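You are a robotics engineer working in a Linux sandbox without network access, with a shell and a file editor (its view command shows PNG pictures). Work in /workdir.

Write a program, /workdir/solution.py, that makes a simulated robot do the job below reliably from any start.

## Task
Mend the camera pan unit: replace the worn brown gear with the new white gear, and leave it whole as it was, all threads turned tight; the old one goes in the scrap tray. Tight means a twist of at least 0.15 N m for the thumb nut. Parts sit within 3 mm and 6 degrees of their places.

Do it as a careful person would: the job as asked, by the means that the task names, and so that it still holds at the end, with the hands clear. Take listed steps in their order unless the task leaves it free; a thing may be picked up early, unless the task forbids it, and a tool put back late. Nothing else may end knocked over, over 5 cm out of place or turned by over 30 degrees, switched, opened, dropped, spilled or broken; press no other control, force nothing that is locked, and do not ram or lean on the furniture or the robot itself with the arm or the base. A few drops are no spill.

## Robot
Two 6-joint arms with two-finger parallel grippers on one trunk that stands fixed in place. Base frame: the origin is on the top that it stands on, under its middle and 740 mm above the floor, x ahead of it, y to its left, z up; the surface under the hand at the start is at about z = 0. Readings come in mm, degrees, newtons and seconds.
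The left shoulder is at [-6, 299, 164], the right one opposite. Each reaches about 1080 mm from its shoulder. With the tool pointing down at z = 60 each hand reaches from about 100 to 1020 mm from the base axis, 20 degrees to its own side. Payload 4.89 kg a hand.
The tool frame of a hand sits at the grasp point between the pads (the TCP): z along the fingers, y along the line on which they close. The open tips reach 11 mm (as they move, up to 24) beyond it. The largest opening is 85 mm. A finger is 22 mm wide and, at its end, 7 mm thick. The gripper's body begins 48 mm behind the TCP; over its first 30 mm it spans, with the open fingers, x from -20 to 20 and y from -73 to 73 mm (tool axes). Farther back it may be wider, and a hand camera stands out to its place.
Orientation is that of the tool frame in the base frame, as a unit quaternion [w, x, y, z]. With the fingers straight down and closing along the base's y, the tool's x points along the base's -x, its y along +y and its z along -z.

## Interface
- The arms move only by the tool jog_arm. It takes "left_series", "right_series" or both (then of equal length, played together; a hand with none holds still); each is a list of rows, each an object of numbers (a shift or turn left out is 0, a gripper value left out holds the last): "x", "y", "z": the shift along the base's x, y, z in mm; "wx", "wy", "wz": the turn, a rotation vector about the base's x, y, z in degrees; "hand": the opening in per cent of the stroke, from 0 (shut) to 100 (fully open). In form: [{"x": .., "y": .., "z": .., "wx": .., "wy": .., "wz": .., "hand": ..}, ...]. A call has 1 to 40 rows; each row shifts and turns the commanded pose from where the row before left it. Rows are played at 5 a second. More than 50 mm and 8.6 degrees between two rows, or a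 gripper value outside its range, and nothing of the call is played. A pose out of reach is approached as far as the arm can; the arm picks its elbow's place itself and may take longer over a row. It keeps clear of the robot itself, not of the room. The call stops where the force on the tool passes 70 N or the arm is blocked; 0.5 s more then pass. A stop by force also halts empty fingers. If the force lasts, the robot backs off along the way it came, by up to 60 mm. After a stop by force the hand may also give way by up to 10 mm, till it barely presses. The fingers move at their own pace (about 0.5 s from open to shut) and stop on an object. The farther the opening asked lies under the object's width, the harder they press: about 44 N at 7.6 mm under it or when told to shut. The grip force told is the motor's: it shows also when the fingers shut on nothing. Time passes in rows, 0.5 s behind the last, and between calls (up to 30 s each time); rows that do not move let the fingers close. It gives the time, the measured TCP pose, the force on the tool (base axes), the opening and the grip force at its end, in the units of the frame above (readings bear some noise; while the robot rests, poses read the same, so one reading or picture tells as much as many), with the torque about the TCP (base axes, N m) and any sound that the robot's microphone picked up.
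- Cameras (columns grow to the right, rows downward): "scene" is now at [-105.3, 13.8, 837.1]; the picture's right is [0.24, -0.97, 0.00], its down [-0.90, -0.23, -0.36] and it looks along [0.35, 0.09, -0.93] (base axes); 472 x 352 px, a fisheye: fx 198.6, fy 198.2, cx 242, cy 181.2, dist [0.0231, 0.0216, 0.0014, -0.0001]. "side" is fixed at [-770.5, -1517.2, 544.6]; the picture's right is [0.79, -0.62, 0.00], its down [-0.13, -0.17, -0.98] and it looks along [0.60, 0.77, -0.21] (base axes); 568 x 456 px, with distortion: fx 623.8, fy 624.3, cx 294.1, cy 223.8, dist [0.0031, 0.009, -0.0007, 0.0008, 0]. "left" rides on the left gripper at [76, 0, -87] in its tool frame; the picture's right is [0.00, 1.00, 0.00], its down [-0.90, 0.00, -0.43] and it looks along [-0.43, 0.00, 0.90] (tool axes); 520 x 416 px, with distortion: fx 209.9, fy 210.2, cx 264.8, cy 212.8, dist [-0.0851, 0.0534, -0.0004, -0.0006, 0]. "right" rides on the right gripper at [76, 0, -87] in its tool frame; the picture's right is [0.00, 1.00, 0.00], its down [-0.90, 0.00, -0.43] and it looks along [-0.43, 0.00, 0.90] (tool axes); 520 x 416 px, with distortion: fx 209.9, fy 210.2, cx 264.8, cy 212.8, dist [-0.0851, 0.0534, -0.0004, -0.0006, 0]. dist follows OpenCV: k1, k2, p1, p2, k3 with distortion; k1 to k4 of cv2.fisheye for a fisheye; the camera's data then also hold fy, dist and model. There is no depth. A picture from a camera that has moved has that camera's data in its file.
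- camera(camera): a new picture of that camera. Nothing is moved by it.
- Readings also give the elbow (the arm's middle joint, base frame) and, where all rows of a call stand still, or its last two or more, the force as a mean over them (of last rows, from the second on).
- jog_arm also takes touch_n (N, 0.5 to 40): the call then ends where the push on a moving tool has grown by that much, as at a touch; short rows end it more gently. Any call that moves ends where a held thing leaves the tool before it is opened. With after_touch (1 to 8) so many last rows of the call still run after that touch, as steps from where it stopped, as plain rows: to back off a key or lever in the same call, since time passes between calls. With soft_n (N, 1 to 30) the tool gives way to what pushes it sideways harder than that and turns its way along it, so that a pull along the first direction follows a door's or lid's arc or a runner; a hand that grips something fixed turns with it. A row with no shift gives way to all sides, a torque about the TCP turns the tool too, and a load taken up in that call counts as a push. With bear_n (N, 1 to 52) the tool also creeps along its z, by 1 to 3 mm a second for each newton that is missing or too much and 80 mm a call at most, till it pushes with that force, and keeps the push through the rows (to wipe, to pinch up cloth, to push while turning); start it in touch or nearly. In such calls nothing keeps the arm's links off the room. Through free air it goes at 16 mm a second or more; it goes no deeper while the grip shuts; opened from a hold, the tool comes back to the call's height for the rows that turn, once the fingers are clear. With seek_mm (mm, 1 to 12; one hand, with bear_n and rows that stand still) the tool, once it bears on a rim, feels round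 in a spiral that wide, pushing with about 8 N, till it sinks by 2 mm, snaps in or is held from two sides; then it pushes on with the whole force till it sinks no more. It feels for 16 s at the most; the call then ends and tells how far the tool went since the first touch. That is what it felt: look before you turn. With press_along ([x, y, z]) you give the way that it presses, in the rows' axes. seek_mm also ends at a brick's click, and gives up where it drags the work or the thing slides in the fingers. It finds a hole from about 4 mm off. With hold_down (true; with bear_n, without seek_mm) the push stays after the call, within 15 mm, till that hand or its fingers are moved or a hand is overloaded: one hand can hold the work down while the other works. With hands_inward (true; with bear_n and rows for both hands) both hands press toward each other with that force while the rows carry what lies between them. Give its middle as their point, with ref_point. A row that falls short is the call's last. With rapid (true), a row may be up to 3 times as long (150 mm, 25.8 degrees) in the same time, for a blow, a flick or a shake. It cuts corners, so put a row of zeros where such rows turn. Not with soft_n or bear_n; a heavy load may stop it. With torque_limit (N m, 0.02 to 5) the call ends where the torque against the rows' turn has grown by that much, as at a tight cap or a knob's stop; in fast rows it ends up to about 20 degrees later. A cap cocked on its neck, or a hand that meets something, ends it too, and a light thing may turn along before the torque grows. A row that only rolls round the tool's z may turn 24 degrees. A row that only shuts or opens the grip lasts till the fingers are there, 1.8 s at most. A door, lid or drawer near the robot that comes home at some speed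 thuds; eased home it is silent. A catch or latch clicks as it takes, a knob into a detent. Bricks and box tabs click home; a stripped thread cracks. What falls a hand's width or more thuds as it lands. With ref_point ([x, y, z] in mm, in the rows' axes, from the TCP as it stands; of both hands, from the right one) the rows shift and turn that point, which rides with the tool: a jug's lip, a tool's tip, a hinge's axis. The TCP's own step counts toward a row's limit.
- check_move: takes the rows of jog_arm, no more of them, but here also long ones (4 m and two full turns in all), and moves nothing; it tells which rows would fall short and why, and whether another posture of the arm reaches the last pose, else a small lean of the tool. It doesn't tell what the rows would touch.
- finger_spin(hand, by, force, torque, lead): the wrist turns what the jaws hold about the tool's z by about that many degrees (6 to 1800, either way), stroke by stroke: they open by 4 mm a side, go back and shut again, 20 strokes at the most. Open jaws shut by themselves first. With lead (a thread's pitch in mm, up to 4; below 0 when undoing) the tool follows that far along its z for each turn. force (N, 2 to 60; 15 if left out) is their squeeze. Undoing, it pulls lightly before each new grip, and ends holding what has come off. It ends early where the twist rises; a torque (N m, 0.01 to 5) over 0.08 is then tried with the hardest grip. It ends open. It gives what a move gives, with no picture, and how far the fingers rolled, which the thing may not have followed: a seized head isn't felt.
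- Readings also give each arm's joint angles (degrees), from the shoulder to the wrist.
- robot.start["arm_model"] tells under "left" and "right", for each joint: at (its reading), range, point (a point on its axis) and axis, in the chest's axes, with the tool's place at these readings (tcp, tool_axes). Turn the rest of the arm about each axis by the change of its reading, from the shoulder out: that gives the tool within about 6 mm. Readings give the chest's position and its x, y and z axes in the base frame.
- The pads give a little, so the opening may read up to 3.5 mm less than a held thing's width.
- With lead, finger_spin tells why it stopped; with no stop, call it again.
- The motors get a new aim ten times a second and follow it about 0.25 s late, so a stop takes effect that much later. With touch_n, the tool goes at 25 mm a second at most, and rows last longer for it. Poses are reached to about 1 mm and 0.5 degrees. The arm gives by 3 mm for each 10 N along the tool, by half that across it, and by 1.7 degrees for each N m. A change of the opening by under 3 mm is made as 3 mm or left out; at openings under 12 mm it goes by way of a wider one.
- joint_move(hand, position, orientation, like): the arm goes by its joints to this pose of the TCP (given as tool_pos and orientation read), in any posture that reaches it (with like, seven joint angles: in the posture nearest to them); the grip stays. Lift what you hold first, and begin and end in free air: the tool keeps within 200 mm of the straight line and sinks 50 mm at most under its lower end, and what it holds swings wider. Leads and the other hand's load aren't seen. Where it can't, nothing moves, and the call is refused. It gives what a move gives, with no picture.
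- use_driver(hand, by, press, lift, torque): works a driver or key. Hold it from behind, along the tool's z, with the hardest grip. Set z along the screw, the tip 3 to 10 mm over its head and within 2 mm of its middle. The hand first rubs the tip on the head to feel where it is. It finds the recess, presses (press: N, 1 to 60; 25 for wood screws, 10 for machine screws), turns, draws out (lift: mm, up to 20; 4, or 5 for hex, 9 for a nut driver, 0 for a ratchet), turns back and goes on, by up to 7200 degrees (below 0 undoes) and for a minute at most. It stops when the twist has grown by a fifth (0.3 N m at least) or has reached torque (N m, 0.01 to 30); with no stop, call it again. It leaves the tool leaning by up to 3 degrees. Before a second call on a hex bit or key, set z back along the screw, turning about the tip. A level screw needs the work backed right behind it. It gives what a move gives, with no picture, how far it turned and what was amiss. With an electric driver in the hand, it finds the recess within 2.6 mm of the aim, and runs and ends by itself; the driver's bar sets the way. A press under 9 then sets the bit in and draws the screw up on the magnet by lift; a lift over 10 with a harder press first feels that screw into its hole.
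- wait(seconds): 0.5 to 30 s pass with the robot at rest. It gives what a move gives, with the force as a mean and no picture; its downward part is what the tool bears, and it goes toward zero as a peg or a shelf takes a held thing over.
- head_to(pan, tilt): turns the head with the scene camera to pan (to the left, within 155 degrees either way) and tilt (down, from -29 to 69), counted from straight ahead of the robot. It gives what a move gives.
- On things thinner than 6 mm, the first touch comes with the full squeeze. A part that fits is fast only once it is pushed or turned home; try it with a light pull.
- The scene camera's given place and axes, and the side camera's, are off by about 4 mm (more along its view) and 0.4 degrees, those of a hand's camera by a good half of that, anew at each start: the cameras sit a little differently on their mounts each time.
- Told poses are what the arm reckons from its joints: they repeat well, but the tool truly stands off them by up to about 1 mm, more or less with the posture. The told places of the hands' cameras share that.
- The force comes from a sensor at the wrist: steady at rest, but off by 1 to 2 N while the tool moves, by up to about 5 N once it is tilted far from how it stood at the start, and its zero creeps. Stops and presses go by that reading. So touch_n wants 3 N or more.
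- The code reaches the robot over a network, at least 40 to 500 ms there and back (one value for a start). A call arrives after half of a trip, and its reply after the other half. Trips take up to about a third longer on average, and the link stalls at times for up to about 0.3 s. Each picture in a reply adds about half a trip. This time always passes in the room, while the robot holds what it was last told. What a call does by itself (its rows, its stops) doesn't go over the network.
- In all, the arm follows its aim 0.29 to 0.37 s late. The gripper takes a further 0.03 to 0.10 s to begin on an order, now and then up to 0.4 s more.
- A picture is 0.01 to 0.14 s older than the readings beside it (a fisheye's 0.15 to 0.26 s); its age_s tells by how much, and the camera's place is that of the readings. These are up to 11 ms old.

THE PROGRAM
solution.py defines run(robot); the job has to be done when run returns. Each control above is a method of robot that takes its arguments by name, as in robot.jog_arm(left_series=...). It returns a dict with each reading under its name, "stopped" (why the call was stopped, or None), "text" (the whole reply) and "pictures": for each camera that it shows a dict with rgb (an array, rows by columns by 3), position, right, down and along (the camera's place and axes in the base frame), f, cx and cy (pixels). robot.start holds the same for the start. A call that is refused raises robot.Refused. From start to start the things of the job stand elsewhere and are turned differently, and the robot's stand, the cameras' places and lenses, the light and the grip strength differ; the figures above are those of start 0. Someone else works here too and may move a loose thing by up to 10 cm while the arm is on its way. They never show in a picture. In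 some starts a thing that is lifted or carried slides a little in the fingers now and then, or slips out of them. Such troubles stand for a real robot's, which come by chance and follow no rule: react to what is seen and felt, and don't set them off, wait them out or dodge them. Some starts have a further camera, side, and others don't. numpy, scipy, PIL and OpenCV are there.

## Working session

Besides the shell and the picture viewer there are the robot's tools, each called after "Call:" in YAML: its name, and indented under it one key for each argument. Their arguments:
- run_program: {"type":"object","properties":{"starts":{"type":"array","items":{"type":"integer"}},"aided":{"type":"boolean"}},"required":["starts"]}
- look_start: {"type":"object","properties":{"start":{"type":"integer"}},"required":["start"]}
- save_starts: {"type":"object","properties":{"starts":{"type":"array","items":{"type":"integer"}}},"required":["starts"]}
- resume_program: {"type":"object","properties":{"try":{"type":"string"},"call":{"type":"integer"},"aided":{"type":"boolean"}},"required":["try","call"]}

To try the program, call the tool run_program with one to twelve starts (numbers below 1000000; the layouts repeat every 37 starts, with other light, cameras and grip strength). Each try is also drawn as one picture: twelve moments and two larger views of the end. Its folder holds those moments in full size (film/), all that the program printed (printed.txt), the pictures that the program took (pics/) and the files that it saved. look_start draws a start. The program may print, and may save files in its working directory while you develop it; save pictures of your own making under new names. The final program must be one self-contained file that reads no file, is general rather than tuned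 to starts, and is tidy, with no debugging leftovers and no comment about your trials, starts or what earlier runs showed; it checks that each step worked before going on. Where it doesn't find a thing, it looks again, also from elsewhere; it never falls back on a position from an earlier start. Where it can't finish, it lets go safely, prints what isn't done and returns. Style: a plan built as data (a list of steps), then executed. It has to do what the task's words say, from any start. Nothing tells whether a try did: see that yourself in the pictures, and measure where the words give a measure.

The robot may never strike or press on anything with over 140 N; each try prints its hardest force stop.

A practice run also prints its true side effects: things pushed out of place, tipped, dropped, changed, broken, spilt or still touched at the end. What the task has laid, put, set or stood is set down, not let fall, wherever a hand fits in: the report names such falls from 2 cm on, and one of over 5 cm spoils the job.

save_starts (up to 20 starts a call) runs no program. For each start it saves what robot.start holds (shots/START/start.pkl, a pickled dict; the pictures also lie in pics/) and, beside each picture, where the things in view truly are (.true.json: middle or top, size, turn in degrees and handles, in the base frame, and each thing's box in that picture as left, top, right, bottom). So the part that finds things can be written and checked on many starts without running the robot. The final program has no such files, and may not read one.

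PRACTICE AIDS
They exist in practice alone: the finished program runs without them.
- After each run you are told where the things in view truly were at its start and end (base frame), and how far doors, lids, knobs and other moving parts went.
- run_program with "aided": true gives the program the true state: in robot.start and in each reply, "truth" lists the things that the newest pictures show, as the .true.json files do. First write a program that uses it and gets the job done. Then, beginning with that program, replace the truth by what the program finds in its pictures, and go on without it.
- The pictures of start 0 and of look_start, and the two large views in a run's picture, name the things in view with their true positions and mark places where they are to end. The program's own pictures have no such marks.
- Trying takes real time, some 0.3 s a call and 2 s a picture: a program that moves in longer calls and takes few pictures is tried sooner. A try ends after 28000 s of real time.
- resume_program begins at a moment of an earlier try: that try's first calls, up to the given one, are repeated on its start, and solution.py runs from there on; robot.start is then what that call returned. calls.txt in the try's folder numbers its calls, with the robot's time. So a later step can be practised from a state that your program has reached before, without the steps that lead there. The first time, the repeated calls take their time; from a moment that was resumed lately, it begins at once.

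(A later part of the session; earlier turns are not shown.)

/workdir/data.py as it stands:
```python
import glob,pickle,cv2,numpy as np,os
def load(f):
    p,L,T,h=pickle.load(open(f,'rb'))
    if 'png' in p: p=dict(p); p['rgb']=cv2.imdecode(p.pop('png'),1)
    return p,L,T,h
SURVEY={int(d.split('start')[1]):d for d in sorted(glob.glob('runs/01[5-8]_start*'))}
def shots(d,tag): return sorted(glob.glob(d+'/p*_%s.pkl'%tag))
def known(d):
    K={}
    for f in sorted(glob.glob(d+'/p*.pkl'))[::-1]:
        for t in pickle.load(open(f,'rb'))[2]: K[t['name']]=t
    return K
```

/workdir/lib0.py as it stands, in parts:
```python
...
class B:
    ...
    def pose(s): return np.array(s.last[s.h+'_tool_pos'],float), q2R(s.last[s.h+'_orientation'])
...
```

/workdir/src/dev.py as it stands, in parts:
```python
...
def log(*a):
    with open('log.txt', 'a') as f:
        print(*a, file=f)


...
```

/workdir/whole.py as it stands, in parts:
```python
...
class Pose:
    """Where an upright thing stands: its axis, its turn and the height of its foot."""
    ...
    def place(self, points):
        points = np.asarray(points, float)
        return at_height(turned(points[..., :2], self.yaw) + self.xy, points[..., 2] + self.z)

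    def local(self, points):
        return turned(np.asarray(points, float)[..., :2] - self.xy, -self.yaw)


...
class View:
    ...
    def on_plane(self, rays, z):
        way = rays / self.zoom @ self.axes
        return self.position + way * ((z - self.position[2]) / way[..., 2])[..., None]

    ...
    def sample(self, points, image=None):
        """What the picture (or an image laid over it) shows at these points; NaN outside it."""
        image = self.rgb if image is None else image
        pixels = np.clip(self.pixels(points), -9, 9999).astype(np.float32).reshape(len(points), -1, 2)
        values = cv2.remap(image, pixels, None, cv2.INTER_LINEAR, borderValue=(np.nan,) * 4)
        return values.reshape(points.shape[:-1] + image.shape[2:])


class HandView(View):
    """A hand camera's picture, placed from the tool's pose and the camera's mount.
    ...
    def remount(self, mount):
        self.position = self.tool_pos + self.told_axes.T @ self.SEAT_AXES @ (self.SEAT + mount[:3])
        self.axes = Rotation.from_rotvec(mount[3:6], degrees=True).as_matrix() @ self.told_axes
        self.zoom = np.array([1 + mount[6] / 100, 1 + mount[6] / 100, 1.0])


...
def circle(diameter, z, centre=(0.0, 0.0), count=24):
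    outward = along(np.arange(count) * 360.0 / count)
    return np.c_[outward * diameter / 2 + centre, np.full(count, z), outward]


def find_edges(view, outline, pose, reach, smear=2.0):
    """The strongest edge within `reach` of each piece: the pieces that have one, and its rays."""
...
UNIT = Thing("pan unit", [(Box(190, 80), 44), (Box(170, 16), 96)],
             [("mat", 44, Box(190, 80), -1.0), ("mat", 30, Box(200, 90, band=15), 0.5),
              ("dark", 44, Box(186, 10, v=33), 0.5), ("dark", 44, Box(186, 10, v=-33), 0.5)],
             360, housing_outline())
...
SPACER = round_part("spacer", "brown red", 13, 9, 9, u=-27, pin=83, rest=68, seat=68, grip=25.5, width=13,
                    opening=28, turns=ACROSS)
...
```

```bash
cd /workdir && cat > lg.sh <<'E'
#!/bin/bash
# compact log view: lg.sh dir from-pattern nlines
grep -v "^  #[0-9]* picture" $1/log.txt | awk -v p="$2" 'index($0,p){f=1} f' | sed -e 's/stopped in row \([0-9]*\) ([a-z]* hand): /S\1 /; s/ M\[[^]]*\]//; s/jog_ //; s/the commanded pose.*//' | cut -c1-${4:-190} | head -${3:-100}
E
chmod +x lg.sh; ./lg.sh runs/020_start0 "== survey" 150
```

```text
== survey 
  #1 2s r [468.4, -598.2, 520.2] yaw -0.1 F[-0.5, 1.0, -0.5] w85.3  
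  #2 7s r [62.1, -145.3, 680.7] yaw 59.9 F[-0.1, 0.3, -0.1] w85.3  
  #3 9s l [560.6, -4.8, 520.8] yaw 0.0 F[0.4, -0.2, -0.3] w85.3  
  #4 13s l [64.0, 145.5, 680.2] yaw -60.0 F[-0.2, -0.2, 0.5] w85.3  
     match (170.00 -80.00 yaw -60.00 z 0.0) score 0.77
     match (380.00 5.00 yaw -92.00 z 0.0) score 0.91
     match (190.00 235.00 yaw 50.00 z 0.0) score 0.83
     match (350.00 -315.00 yaw 80.00 z 0.0) score 0.84
   > survey  [('robot', '(0.00 0.00 yaw 0.00 z 0.0)'), ('pan unit', '(170.00 -80.00 yaw -60.00 z 0.0)'), ('leaflet', '(380.00 5.00 yaw -92.00 z 0.0)'), ('spares tray', '(190.00 235.00 yaw 50
== take_off study camera
== withdraw 
  #9 20s r [199.0, -99.1, 420.4] yaw 60.3 F[-0.7, 0.7, 0.1] w85.3  
  #11 23s r [235.1, -40.9, 290.7] yaw 29.9 F[-0.5, 0.6, 1.0] w85.3  
     match (167.50 -82.50 yaw -60.00 z 0.0) score 0.89
     outline (167.40 -81.00 yaw -59.98 z 0.0) share 0.64
  #14 25s r [212.8, -8.2, 175.6] yaw 29.9 F[-0.2, 0.5, -0.1] w85.3  
  #17 26s r [252.7, -76.9, 175.7] yaw 30.1 F[-0.3, 0.0, -0.6] w85.3  
  #20 30s r [142.1, -36.3, 175.7] yaw 120.1 F[-0.1, 0.2, -0.2] w85.3  
  #23 34s r [80.8, -83.2, 175.6] yaw -149.9 F[-0.7, -0.1, -0.4] w85.3  
  #26 36s r [121.4, -152.9, 175.6] yaw -150.0 F[-0.3, 0.1, -0.3] w85.3  
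     outline (167.40 -81.01 yaw -59.97 z 0.0) share 0.64
     outline (166.40 -81.68 yaw -59.72 z 0.0) share 0.83
     outline (168.10 -81.29 yaw -59.75 z 0.0) share 0.79
     outline (169.77 -79.51 yaw -59.70 z 0.0) share 0.72
     outline (167.76 -75.94 yaw -59.75 z 0.0) share 0.77
     outline (168.87 -78.78 yaw -59.72 z 0.0) share 0.77
   > calibrate  ('right', [-2.71, 0.94, -3.77, -0.2, -0.28, 0.36, -0.58], '(166.99 -79.27 yaw -59.30 z 0.0)')
== take study camera
  #29 37s r [101.1, -118.0, 174.2] yaw -149.5 F[-0.5, 0.3, -1.0] w85.3  
     match (166.99 -79.27 yaw -59.30 z 0.0) score 0.85
     outline (167.04 -79.21 yaw -59.13 z 0.0) share 0.93
   > find pan unit (167.04 -79.21 yaw -59.13 z 0.0)
     T pan unit housing [167.0, -79.0, 48.0] -59.0 0 [0.0, 96.0]
  #32 39s r [140.7, -99.7, 185.1] yaw -153.8 F[-0.5, 0.1, -0.1] w64.1  
  #33 40s r [184.1, -107.1, 177.1] yaw -149.3 F[-0.7, 0.3, -0.3] w64.1  
  #34 43s r [184.2, -107.5, 138.9] yaw -149.3 F[0.1, 0.2, 0.5] w64.1 {'touch_n': 5.0} 
  #35 45s r [184.1, -107.5, 139.2] yaw -149.3 F[-1.3, -0.2, 3.1] w43.9  
  #37 47s r [183.9, -106.9, 153.2] yaw -149.3 F[-0.7, 0.1, -0.5] w43.9  heard: pop
  #38 48s r [183.8, -107.3, 184.6] yaw -149.3 F[-0.8, 0.2, -1.1] w43.9  
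== park 
  #40 50s r [259.7, -19.9, 184.4] yaw -149.3 F[-0.6, 1.0, -0.8] w43.9  
  #41 51s r [259.6, -19.9, 61.7] yaw -149.3 F[0.1, 1.0, -0.7] w43.9  
  #42 54s r [259.7, -20.0, 38.3] yaw -149.3 F[0.4, 0.8, 1.1] w43.9 {'touch_n': 3.5} S10 TOUCH
  #43 55s r [259.7, -20.0, 38.3] yaw -149.3 F[0.4, 0.4, 0.6] w64.8  
  #44 57s r [259.8, -20.1, 184.6] yaw -149.3 F[0.0, 0.6, -0.6] w64.8  
== take_off thumb nut at the output end
== take thumb nut at the output end
  #46 59s r [101.5, -118.0, 174.2] yaw -149.1 F[-0.6, 1.1, -0.1] w64.8  
     match (167.04 -81.71 yaw -59.13 z 0.0) score 0.89
     outline (166.49 -79.64 yaw -59.19 z 0.0) share 0.90
   > find pan unit (166.49 -79.64 yaw -59.19 z 0.0)
     T pan unit housing [167.0, -79.0, 48.0] -60.0 0 [0.0, 96.0]
  #49 61s r [206.5, -146.8, 184.5] yaw -179.0 F[-0.9, 0.9, -0.7] w33.5  
  #50 63s r [206.0, -146.3, 133.7] yaw -179.0 F[0.0, 1.0, 0.2] w33.5  
  #51 65s r [205.8, -146.3, 112.5] yaw -179.0 F[-0.6, 1.2, -0.5] w33.5 {'touch_n': 5.0} 
  #52 138s fing r [204.8, -147.8, 114.8] yaw -168.8 F[-0.2, 0.2, -0.7] w32.4 {'by': -1800, 'lead': -1.0, 'torque': 0.6, 'force': 20} fingers rolled: -910.0 | strokes: 6
  #53 212s fing r [204.4, -148.5, 116.5] yaw -168.9 F[-0.6, 0.2, 0.4] w32.4 {'by': -1800, 'lead': -1.0, 'torque': 0.6, 'force': 20} fingers rolled: -900.0 | strokes: 6
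  #54 242s fing r [204.8, -148.5, 121.9] yaw -169.0 F[-0.4, 0.4, -0.7] w22.0 {'by': -1800, 'lead': -1.0, 'torque': 0.6, 'force': 20} fingers rolled: -360.0 | strokes: 3 | stopped: it has com
  #55 243s r [204.8, -148.5, 121.9] yaw -169.0 F[-0.3, 0.1, -0.5] w22.0  
  #57 245s r [204.6, -148.3, 128.8] yaw -169.0 F[-0.5, 0.7, 0.3] w22.0  
  #58 246s r [204.3, -148.8, 185.2] yaw -169.0 F[-0.8, 0.0, -0.5] w22.0  
== park 
  #60 248s r [179.9, 80.3, 185.5] yaw -138.8 F[-0.2, -0.9, -0.3] w22.0  
  #61 250s r [180.4, 80.3, 53.9] yaw -138.8 F[-1.5, 0.7, 0.1] w22.0  
  #62 252s r [180.5, 80.0, 28.3] yaw -138.8 F[-0.5, 0.8, 1.8] w22.0 {'touch_n': 3.5} S10 TOUCH
  #63 254s r [180.5, 80.0, 28.2] yaw -138.8 F[0.1, 0.5, 1.0] w34.6  
  #64 256s r [180.0, 79.7, 184.4] yaw -138.8 F[-0.8, -0.3, -0.7] w34.6  
== take_off thumb nut at the motor end
== take thumb nut at the motor end
  #66 258s r [101.3, -118.1, 174.0] yaw -149.5 F[-1.4, 1.4, -0.2] w34.6  
     match (166.49 -82.14 yaw -59.19 z 0.0) score 0.88
     outline (165.79 -80.44 yaw -60.25 z 0.0) share 0.89
   > find pan unit (165.79 -80.44 yaw -60.25 z 0.0)
     T pan unit housing [166.0, -80.0, 48.0] -60.0 0 [0.0, 96.0]
  #69 260s r [126.9, -11.9, 184.6] yaw -150.5 F[-0.6, 0.2, -0.2] w34.6  
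  #70 261s r [126.9, -12.5, 133.5] yaw -150.3 F[-0.4, 0.9, 0.7] w34.6  
  #71 263s r [127.0, -12.7, 112.6] yaw -150.3 F[-0.4, -0.4, 0.6] w34.6 {'touch_n': 5.0} 
  #72 338s fing r [127.2, -12.7, 114.8] yaw -150.7 F[0.1, 0.6, 0.2] w32.4 {'by': -1800, 'lead': -1.0, 'torque': 0.6, 'force': 20} fingers rolled: -900.0 | strokes: 6
  #73 412s fing r [126.5, -13.1, 116.8] yaw -150.6 F[0.3, 0.9, 0.3] w32.4 {'by': -1800, 'lead': -1.0, 'torque': 0.6, 'force': 20} fingers rolled: -900.0 | strokes: 6
  #74 456s fing r [126.3, -13.1, 123.1] yaw -150.8 F[-0.4, 0.8, 0.3] w22.0 {'by': -1800, 'lead': -1.0, 'torque': 0.6, 'force': 20} fingers rolled: -540.0 | strokes: 4 | stopped: it has come 
  #75 457s r [126.3, -13.2, 123.0] yaw -150.8 F[-0.3, 1.1, 0.4] w22.0  
  #77 459s r [126.5, -13.1, 128.9] yaw -150.8 F[-1.2, 1.3, -0.4] w22.0  
  #78 460s r [126.4, -13.3, 184.6] yaw -150.8 F[0.4, 1.1, -0.2] w22.0  
== park 
  #80 463s r [259.9, 100.2, 185.0] yaw 149.5 F[-0.4, 0.9, 0.5] w22.0  
  #81 464s r [259.8, 100.6, 54.2] yaw 149.5 F[0.2, 0.5, 0.9] w22.0  
  #82 467s r [259.8, 100.4, 28.5] yaw 149.5 F[-0.3, 0.9, 1.4] w22.0 {'touch_n': 3.5} S10 TOUCH
  #83 468s r [259.8, 100.3, 28.4] yaw 149.5 F[-0.3, 0.9, 0.9] w34.6  
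  #84 470s r [259.5, 99.9, 185.2] yaw 149.5 F[0.2, 1.2, 0.0] w34.6  
== take_off bearing plate
== take bearing plate
  #86 473s r [99.7, -118.4, 175.0] yaw -150.6 F[-0.2, 1.3, -0.2] w34.6  
     match (165.79 -80.44 yaw -60.25 z 0.0) score 0.89
     outline (165.14 -80.43 yaw -59.85 z 0.0) share 0.76
   > find pan unit (165.14 -80.43 yaw -59.85 z 0.0)
     T pan unit housing [165.0, -81.0, 48.0] -60.0 0 [0.0, 96.0]
  #89 477s r [164.7, -80.3, 185.9] yaw 120.1 F[-0.7, 2.0, 0.4] w55.4  
  #90 478s r [164.6, -80.9, 145.3] yaw 120.3 F[0.0, 1.1, 0.8] w55.4  
  #91 481s r [165.0, -80.6, 102.7] yaw 120.3 F[0.0, 1.2, -0.2] w55.4 {'touch_n': 5.0} 
  #92 483s r [165.1, -80.5, 102.7] yaw 119.9 F[0.0, 0.9, -0.2] w40.0  
  #94 486s r [164.4, -80.8, 139.2] yaw 119.9 F[-0.1, 1.1, -1.2] w40.0  
  #95 488s r [164.4, -81.2, 184.9] yaw 119.9 F[-0.3, 0.9, -2.2] w40.0  
== park 
  #97 490s r [279.7, -200.5, 184.8] yaw 59.9 F[0.1, 0.8, -1.1] w40.0  
  #98 492s r [279.3, -200.8, 48.3] yaw 60.0 F[0.2, 0.9, -1.0] w40.0  
  #99 495s r [279.9, -200.2, 25.1] yaw 60.0 F[-0.3, 0.6, 1.3] w40.0 {'touch_n': 3.5} S10 TOUCH
  #100 496s r [279.7, -200.3, 25.1] yaw 60.0 F[-0.3, 0.3, 0.6] w55.4  
  #101 498s r [279.4, -200.3, 184.9] yaw 60.0 F[0.5, 1.5, 0.3] w55.4  
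== take_off spacer
== take spacer
  #103 504s r [99.1, -118.3, 174.7] yaw -150.0 F[0.5, 0.4, 0.5] w55.4  
     match (165.14 -80.43 yaw -59.85 z 0.0) score 0.94
     outline (166.37 -80.30 yaw -59.67 z 0.0) share 0.61
   > find pan unit (166.37 -80.30 yaw -59.67 z 0.0)
     T pan unit housing [165.0, -81.0, 48.0] -60.0 0 [0.0, 96.0]
  #106 508s r [152.4, -57.3, 185.2] yaw 120.0 F[0.4, 1.1, -0.3] w27.7  
  #107 509s r [152.2, -57.7, 115.6] yaw 120.1 F[0.5, 1.1, 0.9] w27.7  
  #108 511s r [152.2, -57.5, 93.3] yaw 120.1 F[0.0, 1.1, 0.6] w27.7 {'touch_n': 5.0} 
  #109 512s r [152.2, -57.5, 93.4] yaw 120.1 F[-0.1, 0.9, 0.7] w13.0  
  #111 514s r [152.3, -57.6, 111.1] yaw 120.1 F[-0.9, 0.9, 0.3] w13.0  
  #112 516s r [152.0, -57.9, 184.8] yaw 120.1 F[0.2, 1.3, 0.2] w13.0  
== park 
  #114 518s r [259.9, 40.0, 184.7] yaw 90.0 F[0.5, 1.2, -0.2] w13.0  
  #115 519s r [260.2, 39.9, 49.3] yaw 90.2 F[-0.3, 1.1, 0.6] w13.0  
  #116 522s r [260.2, 40.4, 25.8] yaw 90.2 F[0.2, 1.3, 0.9] w13.0 {'touch_n': 3.5} S10 TOUCH
  #117 524s r [260.2, 40.4, 25.8] yaw 90.2 F[0.2, 1.2, 0.0] w27.7  
  #118 526s r [260.1, 40.3, 185.2] yaw 90.2 F[-0.1, 1.6, 0.3] w27.7  
== take_off brass output gear
== take brass output gear
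  #120 530s r [100.0, -119.8, 174.5] yaw -149.7 F[-0.1, 1.2, 0.2] w27.7  
     match (163.87 -80.30 yaw -59.67 z 0.0) score 0.93
     outline (165.32 -80.49 yaw -59.85 z 0.0) share 0.63
   > find pan unit (165.32 -80.49 yaw -59.85 z 0.0)
     T pan unit housing [165.0, -81.0, 48.0] -60.0 0 [0.0, 96.0]
  #123 534s r [182.1, -109.2, 184.7] yaw 120.3 F[0.0, 0.3, 0.1] w31.0  
  #124 535s r [182.1, -109.2, 144.4] yaw 120.4 F[0.0, 0.9, 0.3] w31.0  
  #125 538s r [182.4, -109.2, 107.5] yaw 120.4 F[-0.5, 0.6, -0.5] w31.0 {'touch_n': 5.0} 
  #126 539s r [182.3, -109.2, 107.6] yaw 119.9 F[-0.6, 1.1, 1.1] w14.0  
  #128 541s r [181.9, -109.9, 131.5] yaw 119.9 F[-0.5, 0.9, -2.5] w14.0  
  #129 542s r [181.7, -109.0, 185.3] yaw 119.9 F[0.0, 0.9, -2.6] w14.0  
== park 
  #131 546s r [119.8, 100.2, 185.5] yaw 179.9 F[0.3, 1.2, -1.1] w14.0  
  #132 547s r [120.3, 99.6, 69.7] yaw 179.9 F[-0.3, 1.5, -1.1] w14.0  
  #133 550s r [120.4, 99.9, 46.1] yaw 179.9 F[0.2, 0.6, 1.2] w14.0 {'touch_n': 3.5} S10 TOUCH
  #134 551s r [120.4, 99.9, 46.1] yaw 179.9 F[0.0, 1.1, 1.1] w29.9  
  #135 553s r [120.1, 99.4, 184.7] yaw 179.9 F[0.0, 0.3, -0.9] w29.9  
== take_off blue gear
== take blue gear
  #137 555s r [99.3, -118.4, 174.7] yaw -149.7 F[-0.5, 0.4, 0.2] w29.9  
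```

```bash
cd /workdir && ./lg.sh runs/020_start0 "== take_off blue" 330 150 | grep -v "F\[[^]]*\] w[0-9.]*  $" 
```

```text
== take_off blue gear
== take blue gear
     match (165.32 -80.49 yaw -59.85 z 0.0) score 0.94
     outline (165.31 -80.37 yaw -59.76 z 0.0) share 0.60
   > find pan unit (165.31 -80.37 yaw -59.76 z 0.0)
     T pan unit housing [165.0, -81.0, 48.0] -60.0 0 [0.0, 96.0]
  #142 562s r [166.3, -82.3, 86.7] yaw 120.2 F[-0.3, 1.0, 0.0] w29.9 {'touch_n': 5.0} 
== park 
  #150 576s r [99.9, -119.3, 32.9] yaw 30.3 F[0.1, 1.2, 0.3] w12.2 {'touch_n': 3.5} S10 TOUCH
== scrap worn brown gear
== take worn brown gear
     match (165.31 -80.37 yaw -59.76 z 0.0) score 0.93
     outline (165.48 -80.19 yaw -59.65 z 0.0) share 0.62
   > find pan unit (165.48 -80.19 yaw -59.65 z 0.0)
     T pan unit housing [165.0, -81.0, 48.0] -60.0 0 [0.0, 96.0]
  #159 593s r [151.3, -57.9, 79.6] yaw 120.4 F[0.5, 0.5, -0.3] w29.9 {'touch_n': 5.0} 
     match (350.00 -317.50 yaw 80.00 z 0.0) score 0.88
   > find scrap tray (350.00 -317.50 yaw 80.00 z 0.0)
     T scrap tray [349.0, -318.0, 9.0] -90.0 0 [0.0, 18.0]
  #170 608s r [350.1, -317.6, 37.2] yaw 49.5 F[0.2, 1.7, 1.4] w11.9 {'touch_n': 3.5} S10 TOUCH
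     match (350.10 -317.60 yaw -130.46 z 4.0) score 0.99
     match (350.00 -317.50 yaw 80.00 z 0.0) score 0.78
     outline (350.58 -317.88 yaw -130.46 z 4.0) share 0.67
   > find worn brown gear (350.58 -317.88 yaw -130.46 z 4.0)
     T worn brown gear [350.0, -317.0, 15.0] -141.0 0 [4.0, 26.0]
== put_on new white gear
== take new white gear
     match (189.00 235.00 yaw 50.00 z 4.0) score 0.98
     match (190.00 235.00 yaw 50.00 z 0.0) score 0.90
     outline (189.22 234.80 yaw 50.00 z 4.0) share 0.67
   > find new white gear (189.22 234.80 yaw 50.00 z 4.0)
     T white gear [189.0, 235.0, 15.0] -129.0 0 [4.0, 26.0]
  #186 629s r [189.0, 234.0, 36.7] yaw 49.9 F[0.6, 1.4, -0.8] w29.9 {'touch_n': 5.0} 
== fit new white gear
     match (165.48 -80.19 yaw -59.65 z 0.0) score 0.93
     outline (165.66 -80.44 yaw -59.75 z 0.0) share 0.56
   > find pan unit (165.66 -80.44 yaw -59.75 z 0.0)
     T pan unit housing [165.0, -81.0, 48.0] -60.0 0 [0.0, 96.0]
  !! fit new white gear OutOfReach('the right hand did not get where it was sent')
  !! put_on new white gear OutOfReach('the right hand did not get where it was sent')
== recover 
== park 
  #198 655s r [319.2, 60.7, 32.5] yaw 0.1 F[0.1, 1.3, 0.5] w12.2 {'touch_n': 3.5} S10 TOUCH
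== put_on new white gear
== withdraw 
     match (165.66 -80.44 yaw -59.75 z 0.0) score 0.89
     outline (164.63 -81.65 yaw -60.14 z 0.0) share 0.59
     outline (164.63 -81.65 yaw -60.14 z 0.0) share 0.59
     outline (165.33 -82.55 yaw -60.11 z 0.0) share 0.46
     outline (164.26 -78.99 yaw -59.97 z 0.0) share 0.57
     outline (163.74 -77.26 yaw -59.90 z 0.0) share 0.61
     outline (166.48 -79.62 yaw -60.06 z 0.0) share 0.52
   > calibrate  ('left', [2.78, -0.08, -5.79, 0.49, 0.18, 0.05, 0.01], '(164.83 -80.27 yaw -60.14 z 0.0)')
== take new white gear
     match (319.20 60.70 yaw 0.11 z 0.0) score 0.98
     outline (319.41 60.45 yaw 0.11 z 0.0) share 0.88
   > find new white gear (319.41 60.45 yaw 0.11 z 0.0)
     T white gear [320.0, 61.0, 11.0] -179.0 0 [0.0, 22.0]
  #227 694s l [318.6, 60.5, 33.2] yaw 0.2 F[0.5, -0.4, 0.9] w30.2 {'touch_n': 5.0} 
== fit new white gear
     match (164.83 -80.27 yaw -60.14 z 0.0) score 0.93
     outline (165.14 -80.64 yaw -60.22 z 0.0) share 0.49
   > find pan unit (165.14 -80.64 yaw -60.22 z 0.0)
     T pan unit housing [165.0, -81.0, 48.0] -60.0 0 [0.0, 96.0]
  #238 708s l [151.5, -57.0, 114.3] yaw -60.5 F[0.4, 0.2, 0.6] w12.2 {'touch_n': 3.5} S6 TOUCH
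  #239 714s l [151.5, -56.5, 78.8] yaw -60.5 F[0.3, -0.4, 1.0] w12.2 {'bear_n': 5, 'seek_mm': 4} the left tool went since the first touch: [0.0, 0.5, 
== put_on blue gear
== withdraw 
== take blue gear
     match (99.90 -118.30 yaw -149.73 z 0.0) score 0.99
     outline (99.53 -119.28 yaw -149.73 z 0.0) share 0.92
   > find blue gear (99.53 -119.28 yaw -149.73 z 0.0)
     T blue gear [100.0, -119.0, 11.0] -150.0 0 [0.0, 22.0]
  #253 734s r [99.5, -119.0, 32.5] yaw 30.6 F[0.0, 0.9, -0.4] w29.9 {'touch_n': 5.0} 
  !! take blue gear Trouble('the fingers did not close on the blue gear')
  !! put_on blue gear Trouble('the fingers did not close on the blue gear')
== recover 
== put_on blue gear
== take blue gear
     match (56.53 -162.28 yaw -149.73 z 0.0) score 0.00
     match (99.53 -198.28 yaw -149.73 z 0.0) score 0.85
     match (97.53 -201.28 yaw -149.73 z 0.0) score 1.00
     outline (96.93 -201.89 yaw -149.73 z 0.0) share 0.88
   > find blue gear (96.93 -201.89 yaw -149.73 z 0.0)
     T blue gear [97.0, -202.0, 11.0] -151.0 0 [0.0, 22.0]
  !! take blue gear OutOfReach('the right hand has no room or reach')
  !! put_on blue gear OutOfReach('the right hand has no room or reach')
== recover 
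== put_on blue gear
== withdraw 
== take blue gear
     match (96.93 -201.89 yaw -149.73 z 0.0) score 0.99
     outline (96.66 -201.53 yaw -149.73 z 0.0) share 0.92
   > find blue gear (96.66 -201.53 yaw -149.73 z 0.0)
     T blue gear [97.0, -202.0, 11.0] -151.0 0 [0.0, 22.0]
  #279 770s l [97.3, -201.9, 33.1] yaw 30.1 F[0.1, -0.2, 0.7] w29.9 {'touch_n': 5.0} 
== fit blue gear
     match (165.14 -80.64 yaw -60.22 z 0.0) score 0.94
     outline (164.29 -81.66 yaw -60.25 z 0.0) share 0.64
   > find pan unit (164.29 -81.66 yaw -60.25 z 0.0)
     T pan unit housing [165.0, -81.0, 48.0] -60.0 0 [0.0, 96.0]
  #290 783s l [164.8, -83.6, 115.6] yaw 99.8 F[0.3, -0.3, 0.7] w12.2 {'touch_n': 3.5} S5 TOUCH
  #291 789s l [166.1, -82.3, 87.2] yaw 99.9 F[0.6, -0.3, 0.6] w12.2 {'bear_n': 5, 'seek_mm': 4} the left tool went since the first touch: [1.0, 1.4, -
== put_on brass output gear
== withdraw 
== take brass output gear
     match (120.40 99.90 yaw -0.11 z 0.0) score 0.97
     outline (120.41 100.14 yaw -0.11 z 0.0) share 0.92
   > find brass output gear (120.41 100.14 yaw -0.11 z 0.0)
     T brass output gear [120.0, 100.0, 25.0] 0.0 0 [0.0, 50.0]
  #305 816s r [120.8, 101.1, 44.6] yaw -0.1 F[-0.6, 1.0, 0.3] w31.0 {'touch_n': 5.0} 
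== fit brass output gear
     match (164.29 -79.16 yaw -60.25 z 0.0) score 0.94
     outline (165.76 -78.80 yaw -59.80 z 0.0) share 0.73
   > find pan unit (165.76 -78.80 yaw -59.80 z 0.0)
     T pan unit housing [165.0, -81.0, 48.0] -60.0 0 [0.0, 96.0]
  #316 839s r [182.6, -108.6, 125.3] yaw -60.0 F[-0.2, 0.7, -0.8] w14.0 {'touch_n': 3.5} S7 TOUCH
  #317 844s r [182.2, -108.8, 106.0] yaw -60.0 F[-1.2, 0.3, 2.1] w14.0 {'bear_n': 5, 'seek_mm': 4} the right tool went since the first touch: [-0.4, -
== put_on spacer
== take spacer
     match (260.20 40.40 yaw -89.84 z 0.0) score 0.99
     outline (262.47 40.78 yaw -89.84 z 0.0) share 0.38
     match (259.20 41.40 yaw -89.84 z 0.0) score 0.97
     match (260.20 40.40 yaw -89.84 z 0.0) score 0.99
     outline (262.36 39.98 yaw -89.84 z 0.0) share 0.38
     match (259.20 41.40 yaw -89.84 z 0.0) score 0.97
     match (260.20 40.40 yaw -89.84 z 0.0) score 0.99
     outline (261.56 38.40 yaw -89.84 z 0.0) share 0.29
     match (259.20 41.40 yaw -89.84 z 0.0) score 0.97
     match (260.20 41.40 yaw -89.84 z 0.0) score 0.99
     outline (262.53 40.12 yaw -89.84 z 0.0) share 0.46
   > find spacer (262.53 40.12 yaw -89.84 z 0.0)
     T orange spacer [260.0, 41.0, 4.0] -90.0 0 [0.0, 9.0]
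  #352 876s r [262.2, 39.8, 25.5] yaw -89.6 F[-0.6, 0.7, 0.6] w27.4 {'touch_n': 5.0} 
  #354 879s r [262.2, 39.5, 123.7] yaw -90.1 F[-0.4, 1.4, -0.5] w0.0  S4 the held thing left the tool
  !! take spacer Trouble('the spacer slipped out of the fingers')
  !! put_on spacer Trouble('the spacer slipped out of the fingers')
== recover 
== put_on spacer
== take spacer
     match (263.20 40.50 yaw -90.08 z 0.0) score 0.99
     outline (263.27 40.76 yaw -90.08 z 0.0) share 1.00
   > find spacer (263.27 40.76 yaw -90.08 z 0.0)
     T orange spacer [263.0, 41.0, 4.0] -42.0 0 [0.0, 9.0]
  #365 892s r [262.9, 40.4, 25.6] yaw -90.2 F[-0.8, 0.7, 1.1] w28.1 {'touch_n': 5.0} 
== fit spacer
  !! find pan unit OutOfReach('the right hand did not get where it was sent')
  !! fit spacer OutOfReach('the right hand did not get where it was sent')
  !! put_on spacer OutOfReach('the right hand did not get where it was sent')
== recover 
== park 
  #375 916s r [258.9, 40.8, 25.4] yaw 90.5 F[0.1, 0.5, 1.2] w12.2 {'touch_n': 3.5} S10 TOUCH
== put_on spacer
== withdraw 
== take spacer
     match (258.90 40.80 yaw 90.49 z 0.0) score 0.99
     outline (258.52 40.35 yaw 90.49 z 0.0) share 1.00
   > find spacer (258.52 40.35 yaw 90.49 z 0.0)
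     T orange spacer [259.0, 40.0, 4.0] 161.0 0 [0.0, 9.0]
  #389 936s l [257.9, 40.0, 25.2] yaw -89.6 F[0.3, -0.5, 0.0] w27.4 {'touch_n': 5.0} 
== fit spacer
     match (165.76 -81.30 yaw -59.80 z 0.0) score 0.94
     outline (165.04 -80.31 yaw -60.31 z 0.0) share 0.79
   > find pan unit (165.04 -80.31 yaw -60.31 z 0.0)
     T pan unit housing [165.0, -81.0, 48.0] -60.0 0 [0.0, 96.0]
  #400 953s l [151.4, -57.1, 93.2] yaw 99.8 F[-0.2, -0.4, 0.8] w11.9 {'touch_n': 3.5} S12 TOUCH
== put_on bearing plate
== withdraw 
```

```bash
cd /workdir && grep -E "^  #(19[0-5]|24[89]|25[0-5]|35[3-5]|36[6-9]|37[0-2]) " runs/020_start0/log.txt | cut -c1-330;  ./lg.sh runs/020_start0 "== put_on bearing" 70 170
```

```text
  #190 638s jog_ r [98.9, -118.0, 175.4] yaw -149.6 F[-0.2, 1.5, -0.2] M[-0.23, -0.02, -0.01] w12.2  
  #191 picture right find-pan unit
  #193 647s jog_ r [150.9, -54.9, 186.7] yaw -59.8 F[0.3, 0.9, -0.1] M[-0.15, 0.03, 0.0] w12.2  
  #194 648s jog_ r [151.1, -54.8, 188.2] yaw -59.7 F[0.2, 1.1, -0.2] M[-0.18, 0.03, -0.01] w12.2  
  #248 picture right find-blue gear
  #250 729s jog_ r [138.2, -53.0, 184.4] yaw 60.3 F[0.1, 1.1, -0.8] M[-0.16, 0.02, -0.02] w29.9  
  #251 731s jog_ r [99.6, -119.0, 184.4] yaw 30.5 F[0.0, 1.0, 0.3] M[-0.14, 0.0, -0.02] w29.9  
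  #252 732s jog_ r [99.2, -119.2, 54.5] yaw 30.6 F[0.8, 1.3, 0.2] M[-0.19, 0.1, 0.0] w29.9  
  #253 734s jog_ r [99.5, -119.0, 32.5] yaw 30.6 F[0.0, 0.9, -0.4] M[-0.14, -0.01, 0.0] w29.9 {'touch_n': 5.0} 
  #254 736s jog_ r [99.5, -119.0, 32.4] yaw 30.3 F[0.0, 1.3, 0.1] M[-0.2, 0.0, 0.0] w0.0  
  #255 737s jog_ r [99.5, -119.0, 32.4] yaw 30.3 F[0.1, 1.4, 0.3] M[-0.22, 0.01, 0.0] w14.0  
  #353 878s jog_ r [262.2, 39.8, 25.4] yaw -90.1 F[-0.6, 0.3, 0.6] M[-0.05, -0.11, 0.0] w13.0  
  #354 879s jog_ r [262.2, 39.5, 123.7] yaw -90.1 F[-0.4, 1.4, -0.5] M[-0.19, -0.03, -0.04] w0.0  stopped in row 4 (right hand): the held thing left the tool
  #355 880s jog_ r [262.3, 39.6, 123.9] yaw -90.1 F[-0.5, 1.2, -0.6] M[-0.17, -0.05, -0.04] w14.0  
  #366 893s jog_ r [262.9, 40.4, 25.6] yaw -90.2 F[-1.0, 0.9, 1.8] M[-0.14, -0.13, -0.01] w13.0  
  #367 895s jog_ r [263.1, 40.8, 185.1] yaw -90.2 F[0.1, 1.0, 0.3] M[-0.16, 0.02, -0.01] w13.0  
  #369 904s jog_ r [103.4, -111.7, 177.2] yaw -157.0 F[-1.0, 1.2, 0.3] M[-0.17, -0.13, -0.01] w12.2  
  #370 905s jog_ r [98.7, -114.9, 177.4] yaw -149.6 F[-0.2, 0.0, -0.2] M[-0.02, 0.0, 0.0] w12.2  
  #371 906s jog_ r [98.7, -115.8, 185.9] yaw -149.6 F[-1.3, 0.9, 0.2] M[-0.14, -0.18, -0.03] w12.2  
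== put_on bearing plate
== withdraw 
  #403 961s l [199.3, 98.8, 420.1] yaw -60.3 F[-0.1, -0.3, -0.5] w28.1  
  #404 963s l [63.7, 145.0, 679.8] yaw -60.1 F[-0.6, 0.3, -0.3] w28.1  
  #405 965s r [200.1, -98.8, 420.6] yaw 59.9 F[-0.4, 1.2, 0.6] w28.1  
== take bearing plate
  #407 969s r [345.6, -237.3, 184.8] yaw -30.1 F[-0.3, 0.7, 0.8] w28.1  
  #408 970s r [345.9, -237.0, 134.6] yaw -30.2 F[-1.1, 0.9, -0.1] w28.1  
     match (279.90 -200.20 yaw -120.00 z 0.0) score 0.93
     outline (280.07 -200.33 yaw -119.67 z 0.0) share 0.92
   > find bearing plate (280.07 -200.33 yaw -119.67 z 0.0)
     T bearing plate [280.0, -201.0, 3.0] -120.0 0 [0.0, 6.0]
  #411 972s r [345.4, -237.0, 184.8] yaw -30.2 F[-1.2, 0.7, -0.1] w28.1  
  #412 976s r [281.1, -199.4, 184.7] yaw 60.5 F[-0.4, 0.8, 0.5] w55.1  
  #413 977s r [280.0, -199.6, 38.4] yaw 60.4 F[0.0, 1.4, 0.6] w55.1  
  #414 979s r [280.3, -199.4, 23.8] yaw 60.4 F[-1.1, 0.5, 0.5] w55.1 {'touch_n': 5.0} 
  #415 981s r [280.4, -199.4, 23.8] yaw 60.4 F[-1.2, -0.1, 1.5] w40.0  
  #416 983s r [279.9, -199.7, 184.8] yaw 60.4 F[-0.6, 0.5, -0.6] w40.0  
== fit bearing plate
  #418 988s r [100.0, -117.6, 174.5] yaw -150.3 F[-0.6, 0.3, 0.3] w40.0  
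     match (165.04 -80.31 yaw -60.31 z 0.0) score 0.61
     match (165.04 -80.31 yaw -58.31 z 0.0) score 0.61
     outline (164.90 -81.44 yaw -59.93 z 0.0) share 0.52
   > find pan unit (164.90 -81.44 yaw -59.93 z 0.0)
     T pan unit housing [165.0, -81.0, 48.0] -60.0 0 [0.0, 96.0]
  #421 993s r [166.0, -81.0, 184.7] yaw 120.1 F[-1.5, 0.3, -1.4] w40.0  
  #422 994s r [165.3, -81.8, 143.8] yaw 120.0 F[-0.8, 0.0, -0.3] w40.0  
  #424 995s r [165.6, -81.2, 140.4] yaw 120.0 F[-0.4, 0.7, 0.0] w40.0  
  #425 998s r [165.8, -80.2, 120.4] yaw 120.0 F[-1.6, 1.1, -0.3] w40.0 {'touch_n': 3.5} S12 TOUCH
  #426 1003s r [164.7, -80.9, 107.6] yaw 120.0 F[-0.7, 0.7, 1.3] w0.0 {'bear_n': 5, 'seek_mm': 4} the right tool went since the first touch: [-0.6, -0.2, -0.8] | S2 the h
  !! fit bearing plate Trouble('the bearing plate slipped out of the fingers')
  !! put_on bearing plate Trouble('the bearing plate slipped out of the fingers')
== recover 
  #427 1004s r [164.8, -80.7, 107.9] yaw 120.0 F[-1.5, 0.9, 2.4] w14.0  
  #428 1006s r [164.8, -81.2, 184.8] yaw 120.0 F[-1.3, 0.4, -0.6] w14.0  
== put_on bearing plate
== take bearing plate
  #430 1009s r [231.2, -43.1, 185.1] yaw 29.7 F[-0.5, 0.5, 0.5] w14.0  
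  #431 1010s r [231.2, -42.9, 135.3] yaw 29.8 F[-0.9, 1.1, 0.7] w14.0  
     match (154.70 -85.90 yaw -60.00 z 0.0) score 0.40
     match (129.70 -40.90 yaw -60.00 z 0.0) score 0.55
  #434 1013s r [231.1, -43.2, 185.5] yaw 29.8 F[-0.8, 0.4, 0.5] w14.0  
  #435 1014s r [230.8, -43.4, 280.2] yaw 29.8 F[-0.8, 0.4, 0.9] w14.0  
     match (172.20 -88.40 yaw -60.00 z 0.0) score 0.61
     match (172.20 -98.40 yaw -55.00 z 0.0) score 0.61
  #438 1017s r [234.6, -55.5, 185.2] yaw 35.2 F[-0.7, 1.3, 1.3] w14.0  
  #439 1018s r [234.8, -54.9, 134.7] yaw 35.2 F[-0.7, 0.4, 1.3] w14.0  
     match (162.20 -95.90 yaw -55.00 z 0.0) score 0.52
     match (124.70 -30.90 yaw 120.00 z 0.0) score 0.55
  #442 1021s r [234.4, -55.1, 185.0] yaw 35.2 F[-0.8, 0.6, -0.2] w14.0  
  #443 1026s r [59.2, -69.5, 184.9] yaw -150.1 F[0.2, 0.9, 0.7] w14.0  
  #444 1028s r [59.4, -68.8, 135.0] yaw -150.1 F[-0.7, 0.6, 0.4] w14.0  
     match (134.70 -35.90 yaw 120.00 z 0.0) score 0.42
     match (154.70 -68.40 yaw 120.00 z 0.0) score 0.55
  #447 1030s r [59.4, -69.0, 184.9] yaw -150.1 F[-0.2, 0.3, 0.2] w14.0  
  #448 1031s r [59.1, -69.2, 280.0] yaw -150.1 F[-0.1, 1.0, 0.0] w14.0  
     match (127.20 -20.90 yaw 120.00 z 0.0) score 0.48
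     match (192.20 -113.40 yaw -60.00 z 0.0) score 0.64
  #451 1038s r [259.2, -76.1, 185.3] yaw 30.1 F[-1.0, 0.2, 0.7] w14.0  
  #452 1040s r [259.5, -76.1, 135.1] yaw 30.2 F[-0.9, -0.1, 0.3] w14.0  
     match (189.70 -103.40 yaw -60.00 z 0.0) score 0.50
     match (147.20 -80.90 yaw -60.00 z 0.0) score 0.56
  #455 1042s r [259.0, -76.3, 184.9] yaw 30.2 F[-0.7, 0.6, 0.0] w14.0  
  #456 1043s r [212.9, -43.4, 184.7] yaw 30.2 F[-0.9, 0.8, 0.8] w14.0  
  #457 1044s r [213.3, -43.9, 134.6] yaw 30.2 F[-0.5, 0.9, 0.3] w14.0  
     match (152.20 -70.90 yaw -60.00 z 0.0) score 0.45
     match (139.70 -40.90 yaw -60.00 z 0.0) score 0.55
  #460 1047s r [213.2, -43.8, 185.1] yaw 30.2 F[-0.7, 1.6, 0.5] w14.0  
  #461 1048s r [205.9, -2.6, 185.0] yaw 30.2 F[-0.5, 0.1, 0.5] w14.0  
  #462 1049s r [205.8, -2.8, 134.8] yaw 30.2 F[-1.2, 0.3, 0.9] w14.0  
```

View /workdir/runs/020_start0/film.png

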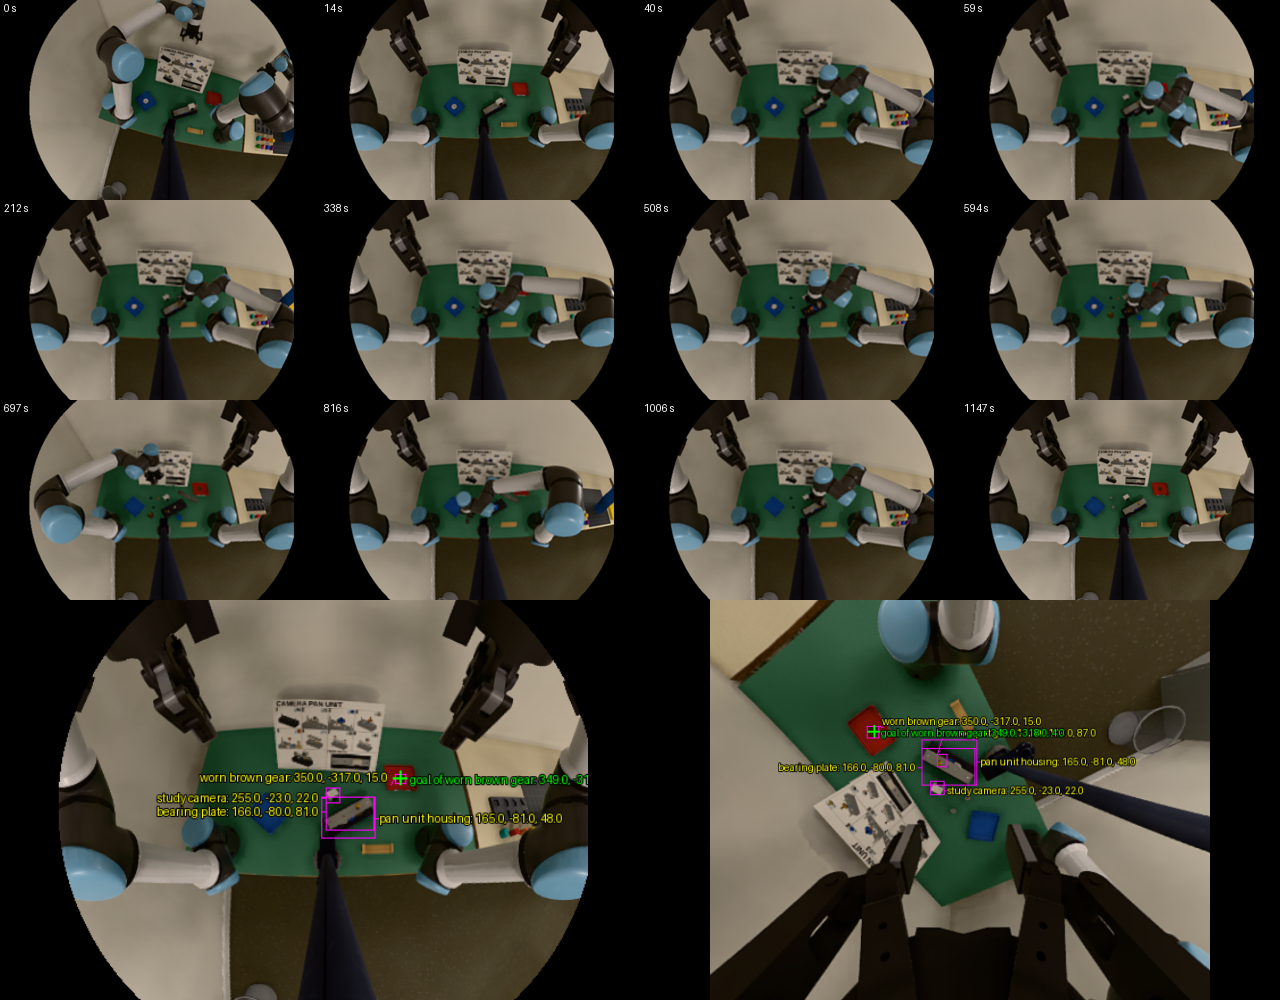

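```bash
cd /workdir && ls -la --time-style=full-iso runs/020_start0/{log.txt,solution.py,p006*} ; cat > ov.py <<'E'
from whole import *
import whole
from data import *
np.set_printoptions(precision=2,suppress=True,linewidth=200,floatmode='fixed')
def hv(f,m=np.zeros(7)):
    p,L,T,h=load(f); v=HandView(p,np.array(L[h+'_tool_pos']),np.array(m)); v.L,v.T,v.h=L,T,h; return v
def rect(v,pose,z,hu,hvv,sc=5,gamma=0.55,outline=None,reach=2.5):
    U,V=np.meshgrid(np.arange(-hu,hu,1/sc),np.arange(hvv,-hvv,-1/sc))
    im=np.nan_to_num(v.sample(pose.place(np.stack([U,V,0*U+z],-1))))
    im=(255*(im/255)**gamma).astype(np.uint8)[...,::-1].copy()
    if outline is not None:
        for p in outline: cv2.circle(im,(int((p[0]+hu)*sc),int((hvv-p[1])*sc)),1,(0,255,255),-1)
        pieces,rays=find_edges(v,outline,pose,reach)
        for p in pose.local(v.on_plane(rays,pieces[:,2]+pose.z)): cv2.circle(im,(int((p[0]+hu)*sc),int((hvv-p[1])*sc)),1,(0,0,255),-1)
    return im
def grid(ims,cols,out='v/a.png'):
    h=max(i.shape[0] for i in ims); w=max(i.shape[1] for i in ims)
    ims=[np.pad(i,((0,h-i.shape[0]),(0,w-i.shape[1]),(0,0))) for i in ims]
    while len(ims)%cols: ims.append(ims[0]*0)
    cv2.imwrite(out,np.vstack([np.hstack(ims[i:i+cols]) for i in range(0,len(ims),cols)]))
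def pic(d,n): return glob.glob(d+'/p%03d_*.pkl'%n)[0]
E
cat > t10.py <<'E'
from ov import *
d='runs/020_start0'; MR=[-2.71, 0.94, -3.77, -0.2, -0.28, 0.36, -0.58]; ML=[2.78, -0.08, -5.79, 0.49, 0.18, 0.05, 0.01]
ims=[]
fs=[f for f in sorted(glob.glob(d+'/p*find-pan*'))]
print([f.split('/')[-1][:4] for f in fs])
for n in (87,104,191,419):
    v=hv(pic(d,n),MR); ims.append(rect(v,Pose(165.2,-80.5,-59.85),44,105,52,4.5,outline=UNIT.outline))
for f in fs[10:12]:
    v=hv(f); v.remount(np.array(MR if v.h=='right' else ML)); ims.append(rect(v,Pose(165.2,-80.5,-59.85),44,105,52,4.5,outline=UNIT.outline))
for f in sorted(glob.glob(d+'/p*find-spacer*'))[:1]:
    v=hv(f,MR); ims.append(rect(v,Pose(260.2,40.6,0),9,20,15,14,outline=SPACER.outline,reach=4))
ims.append(cv2.resize(hv(pic(d,423)).rgb[...,::-1].astype(np.uint8),None,fx=1.1,fy=1.1))
grid(ims,2)
for n in (93,419,423):
    v=hv(pic(d,n)); print(n,v.L['right_tool_pos'],[t for t in v.T if 'plate' in t['name'] and 'rest' not in t['name']])
E
python3 t10.py
```

```text
-rw-r--r-- 1 agent agent  54323 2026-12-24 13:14:26.451353376 +0000 runs/020_start0/log.txt
-rw-r--r-- 1 agent agent 245319 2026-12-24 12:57:39.690433498 +0000 runs/020_start0/p006_survey-.pkl
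-rw-r--r-- 1 agent agent  53574 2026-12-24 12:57:30.907298310 +0000 runs/020_start0/solution.py
['p030', 'p036', 'p047', 'p056', 'p067', 'p076', 'p087', 'p093', 'p104', 'p110', 'p121', 'p127', 'p138', 'p144', 'p155', 'p161', 'p191', 'p232', 'p236', 'p284', 'p288', 'p310', 'p314', 'p394', 'p398', 'p419', 'p423']
93 [165.1, -80.5, 102.7] [{'name': 'bearing plate', 'centre': [165.0, -81.0, 81.0], 'size': [184.0, 40.0, 6.0], 'yaw': -60.0, 'tilt': 0, 'foot_top_z': [77.0, 84.0]}]
419 [100.0, -117.6, 174.5] [{'name': 'bearing plate', 'centre': [101.0, -117.0, 154.0], 'size': [184.0, 40.0, 6.0], 'yaw': 29.0, 'tilt': 0, 'foot_top_z': [151.0, 157.0]}]
423 [165.3, -81.8, 143.8] [{'name': 'bearing plate', 'centre': [166.0, -83.0, 123.0], 'size': [184.0, 40.0, 6.0], 'yaw': -60.0, 'tilt': 0, 'foot_top_z': [120.0, 126.0]}]
```

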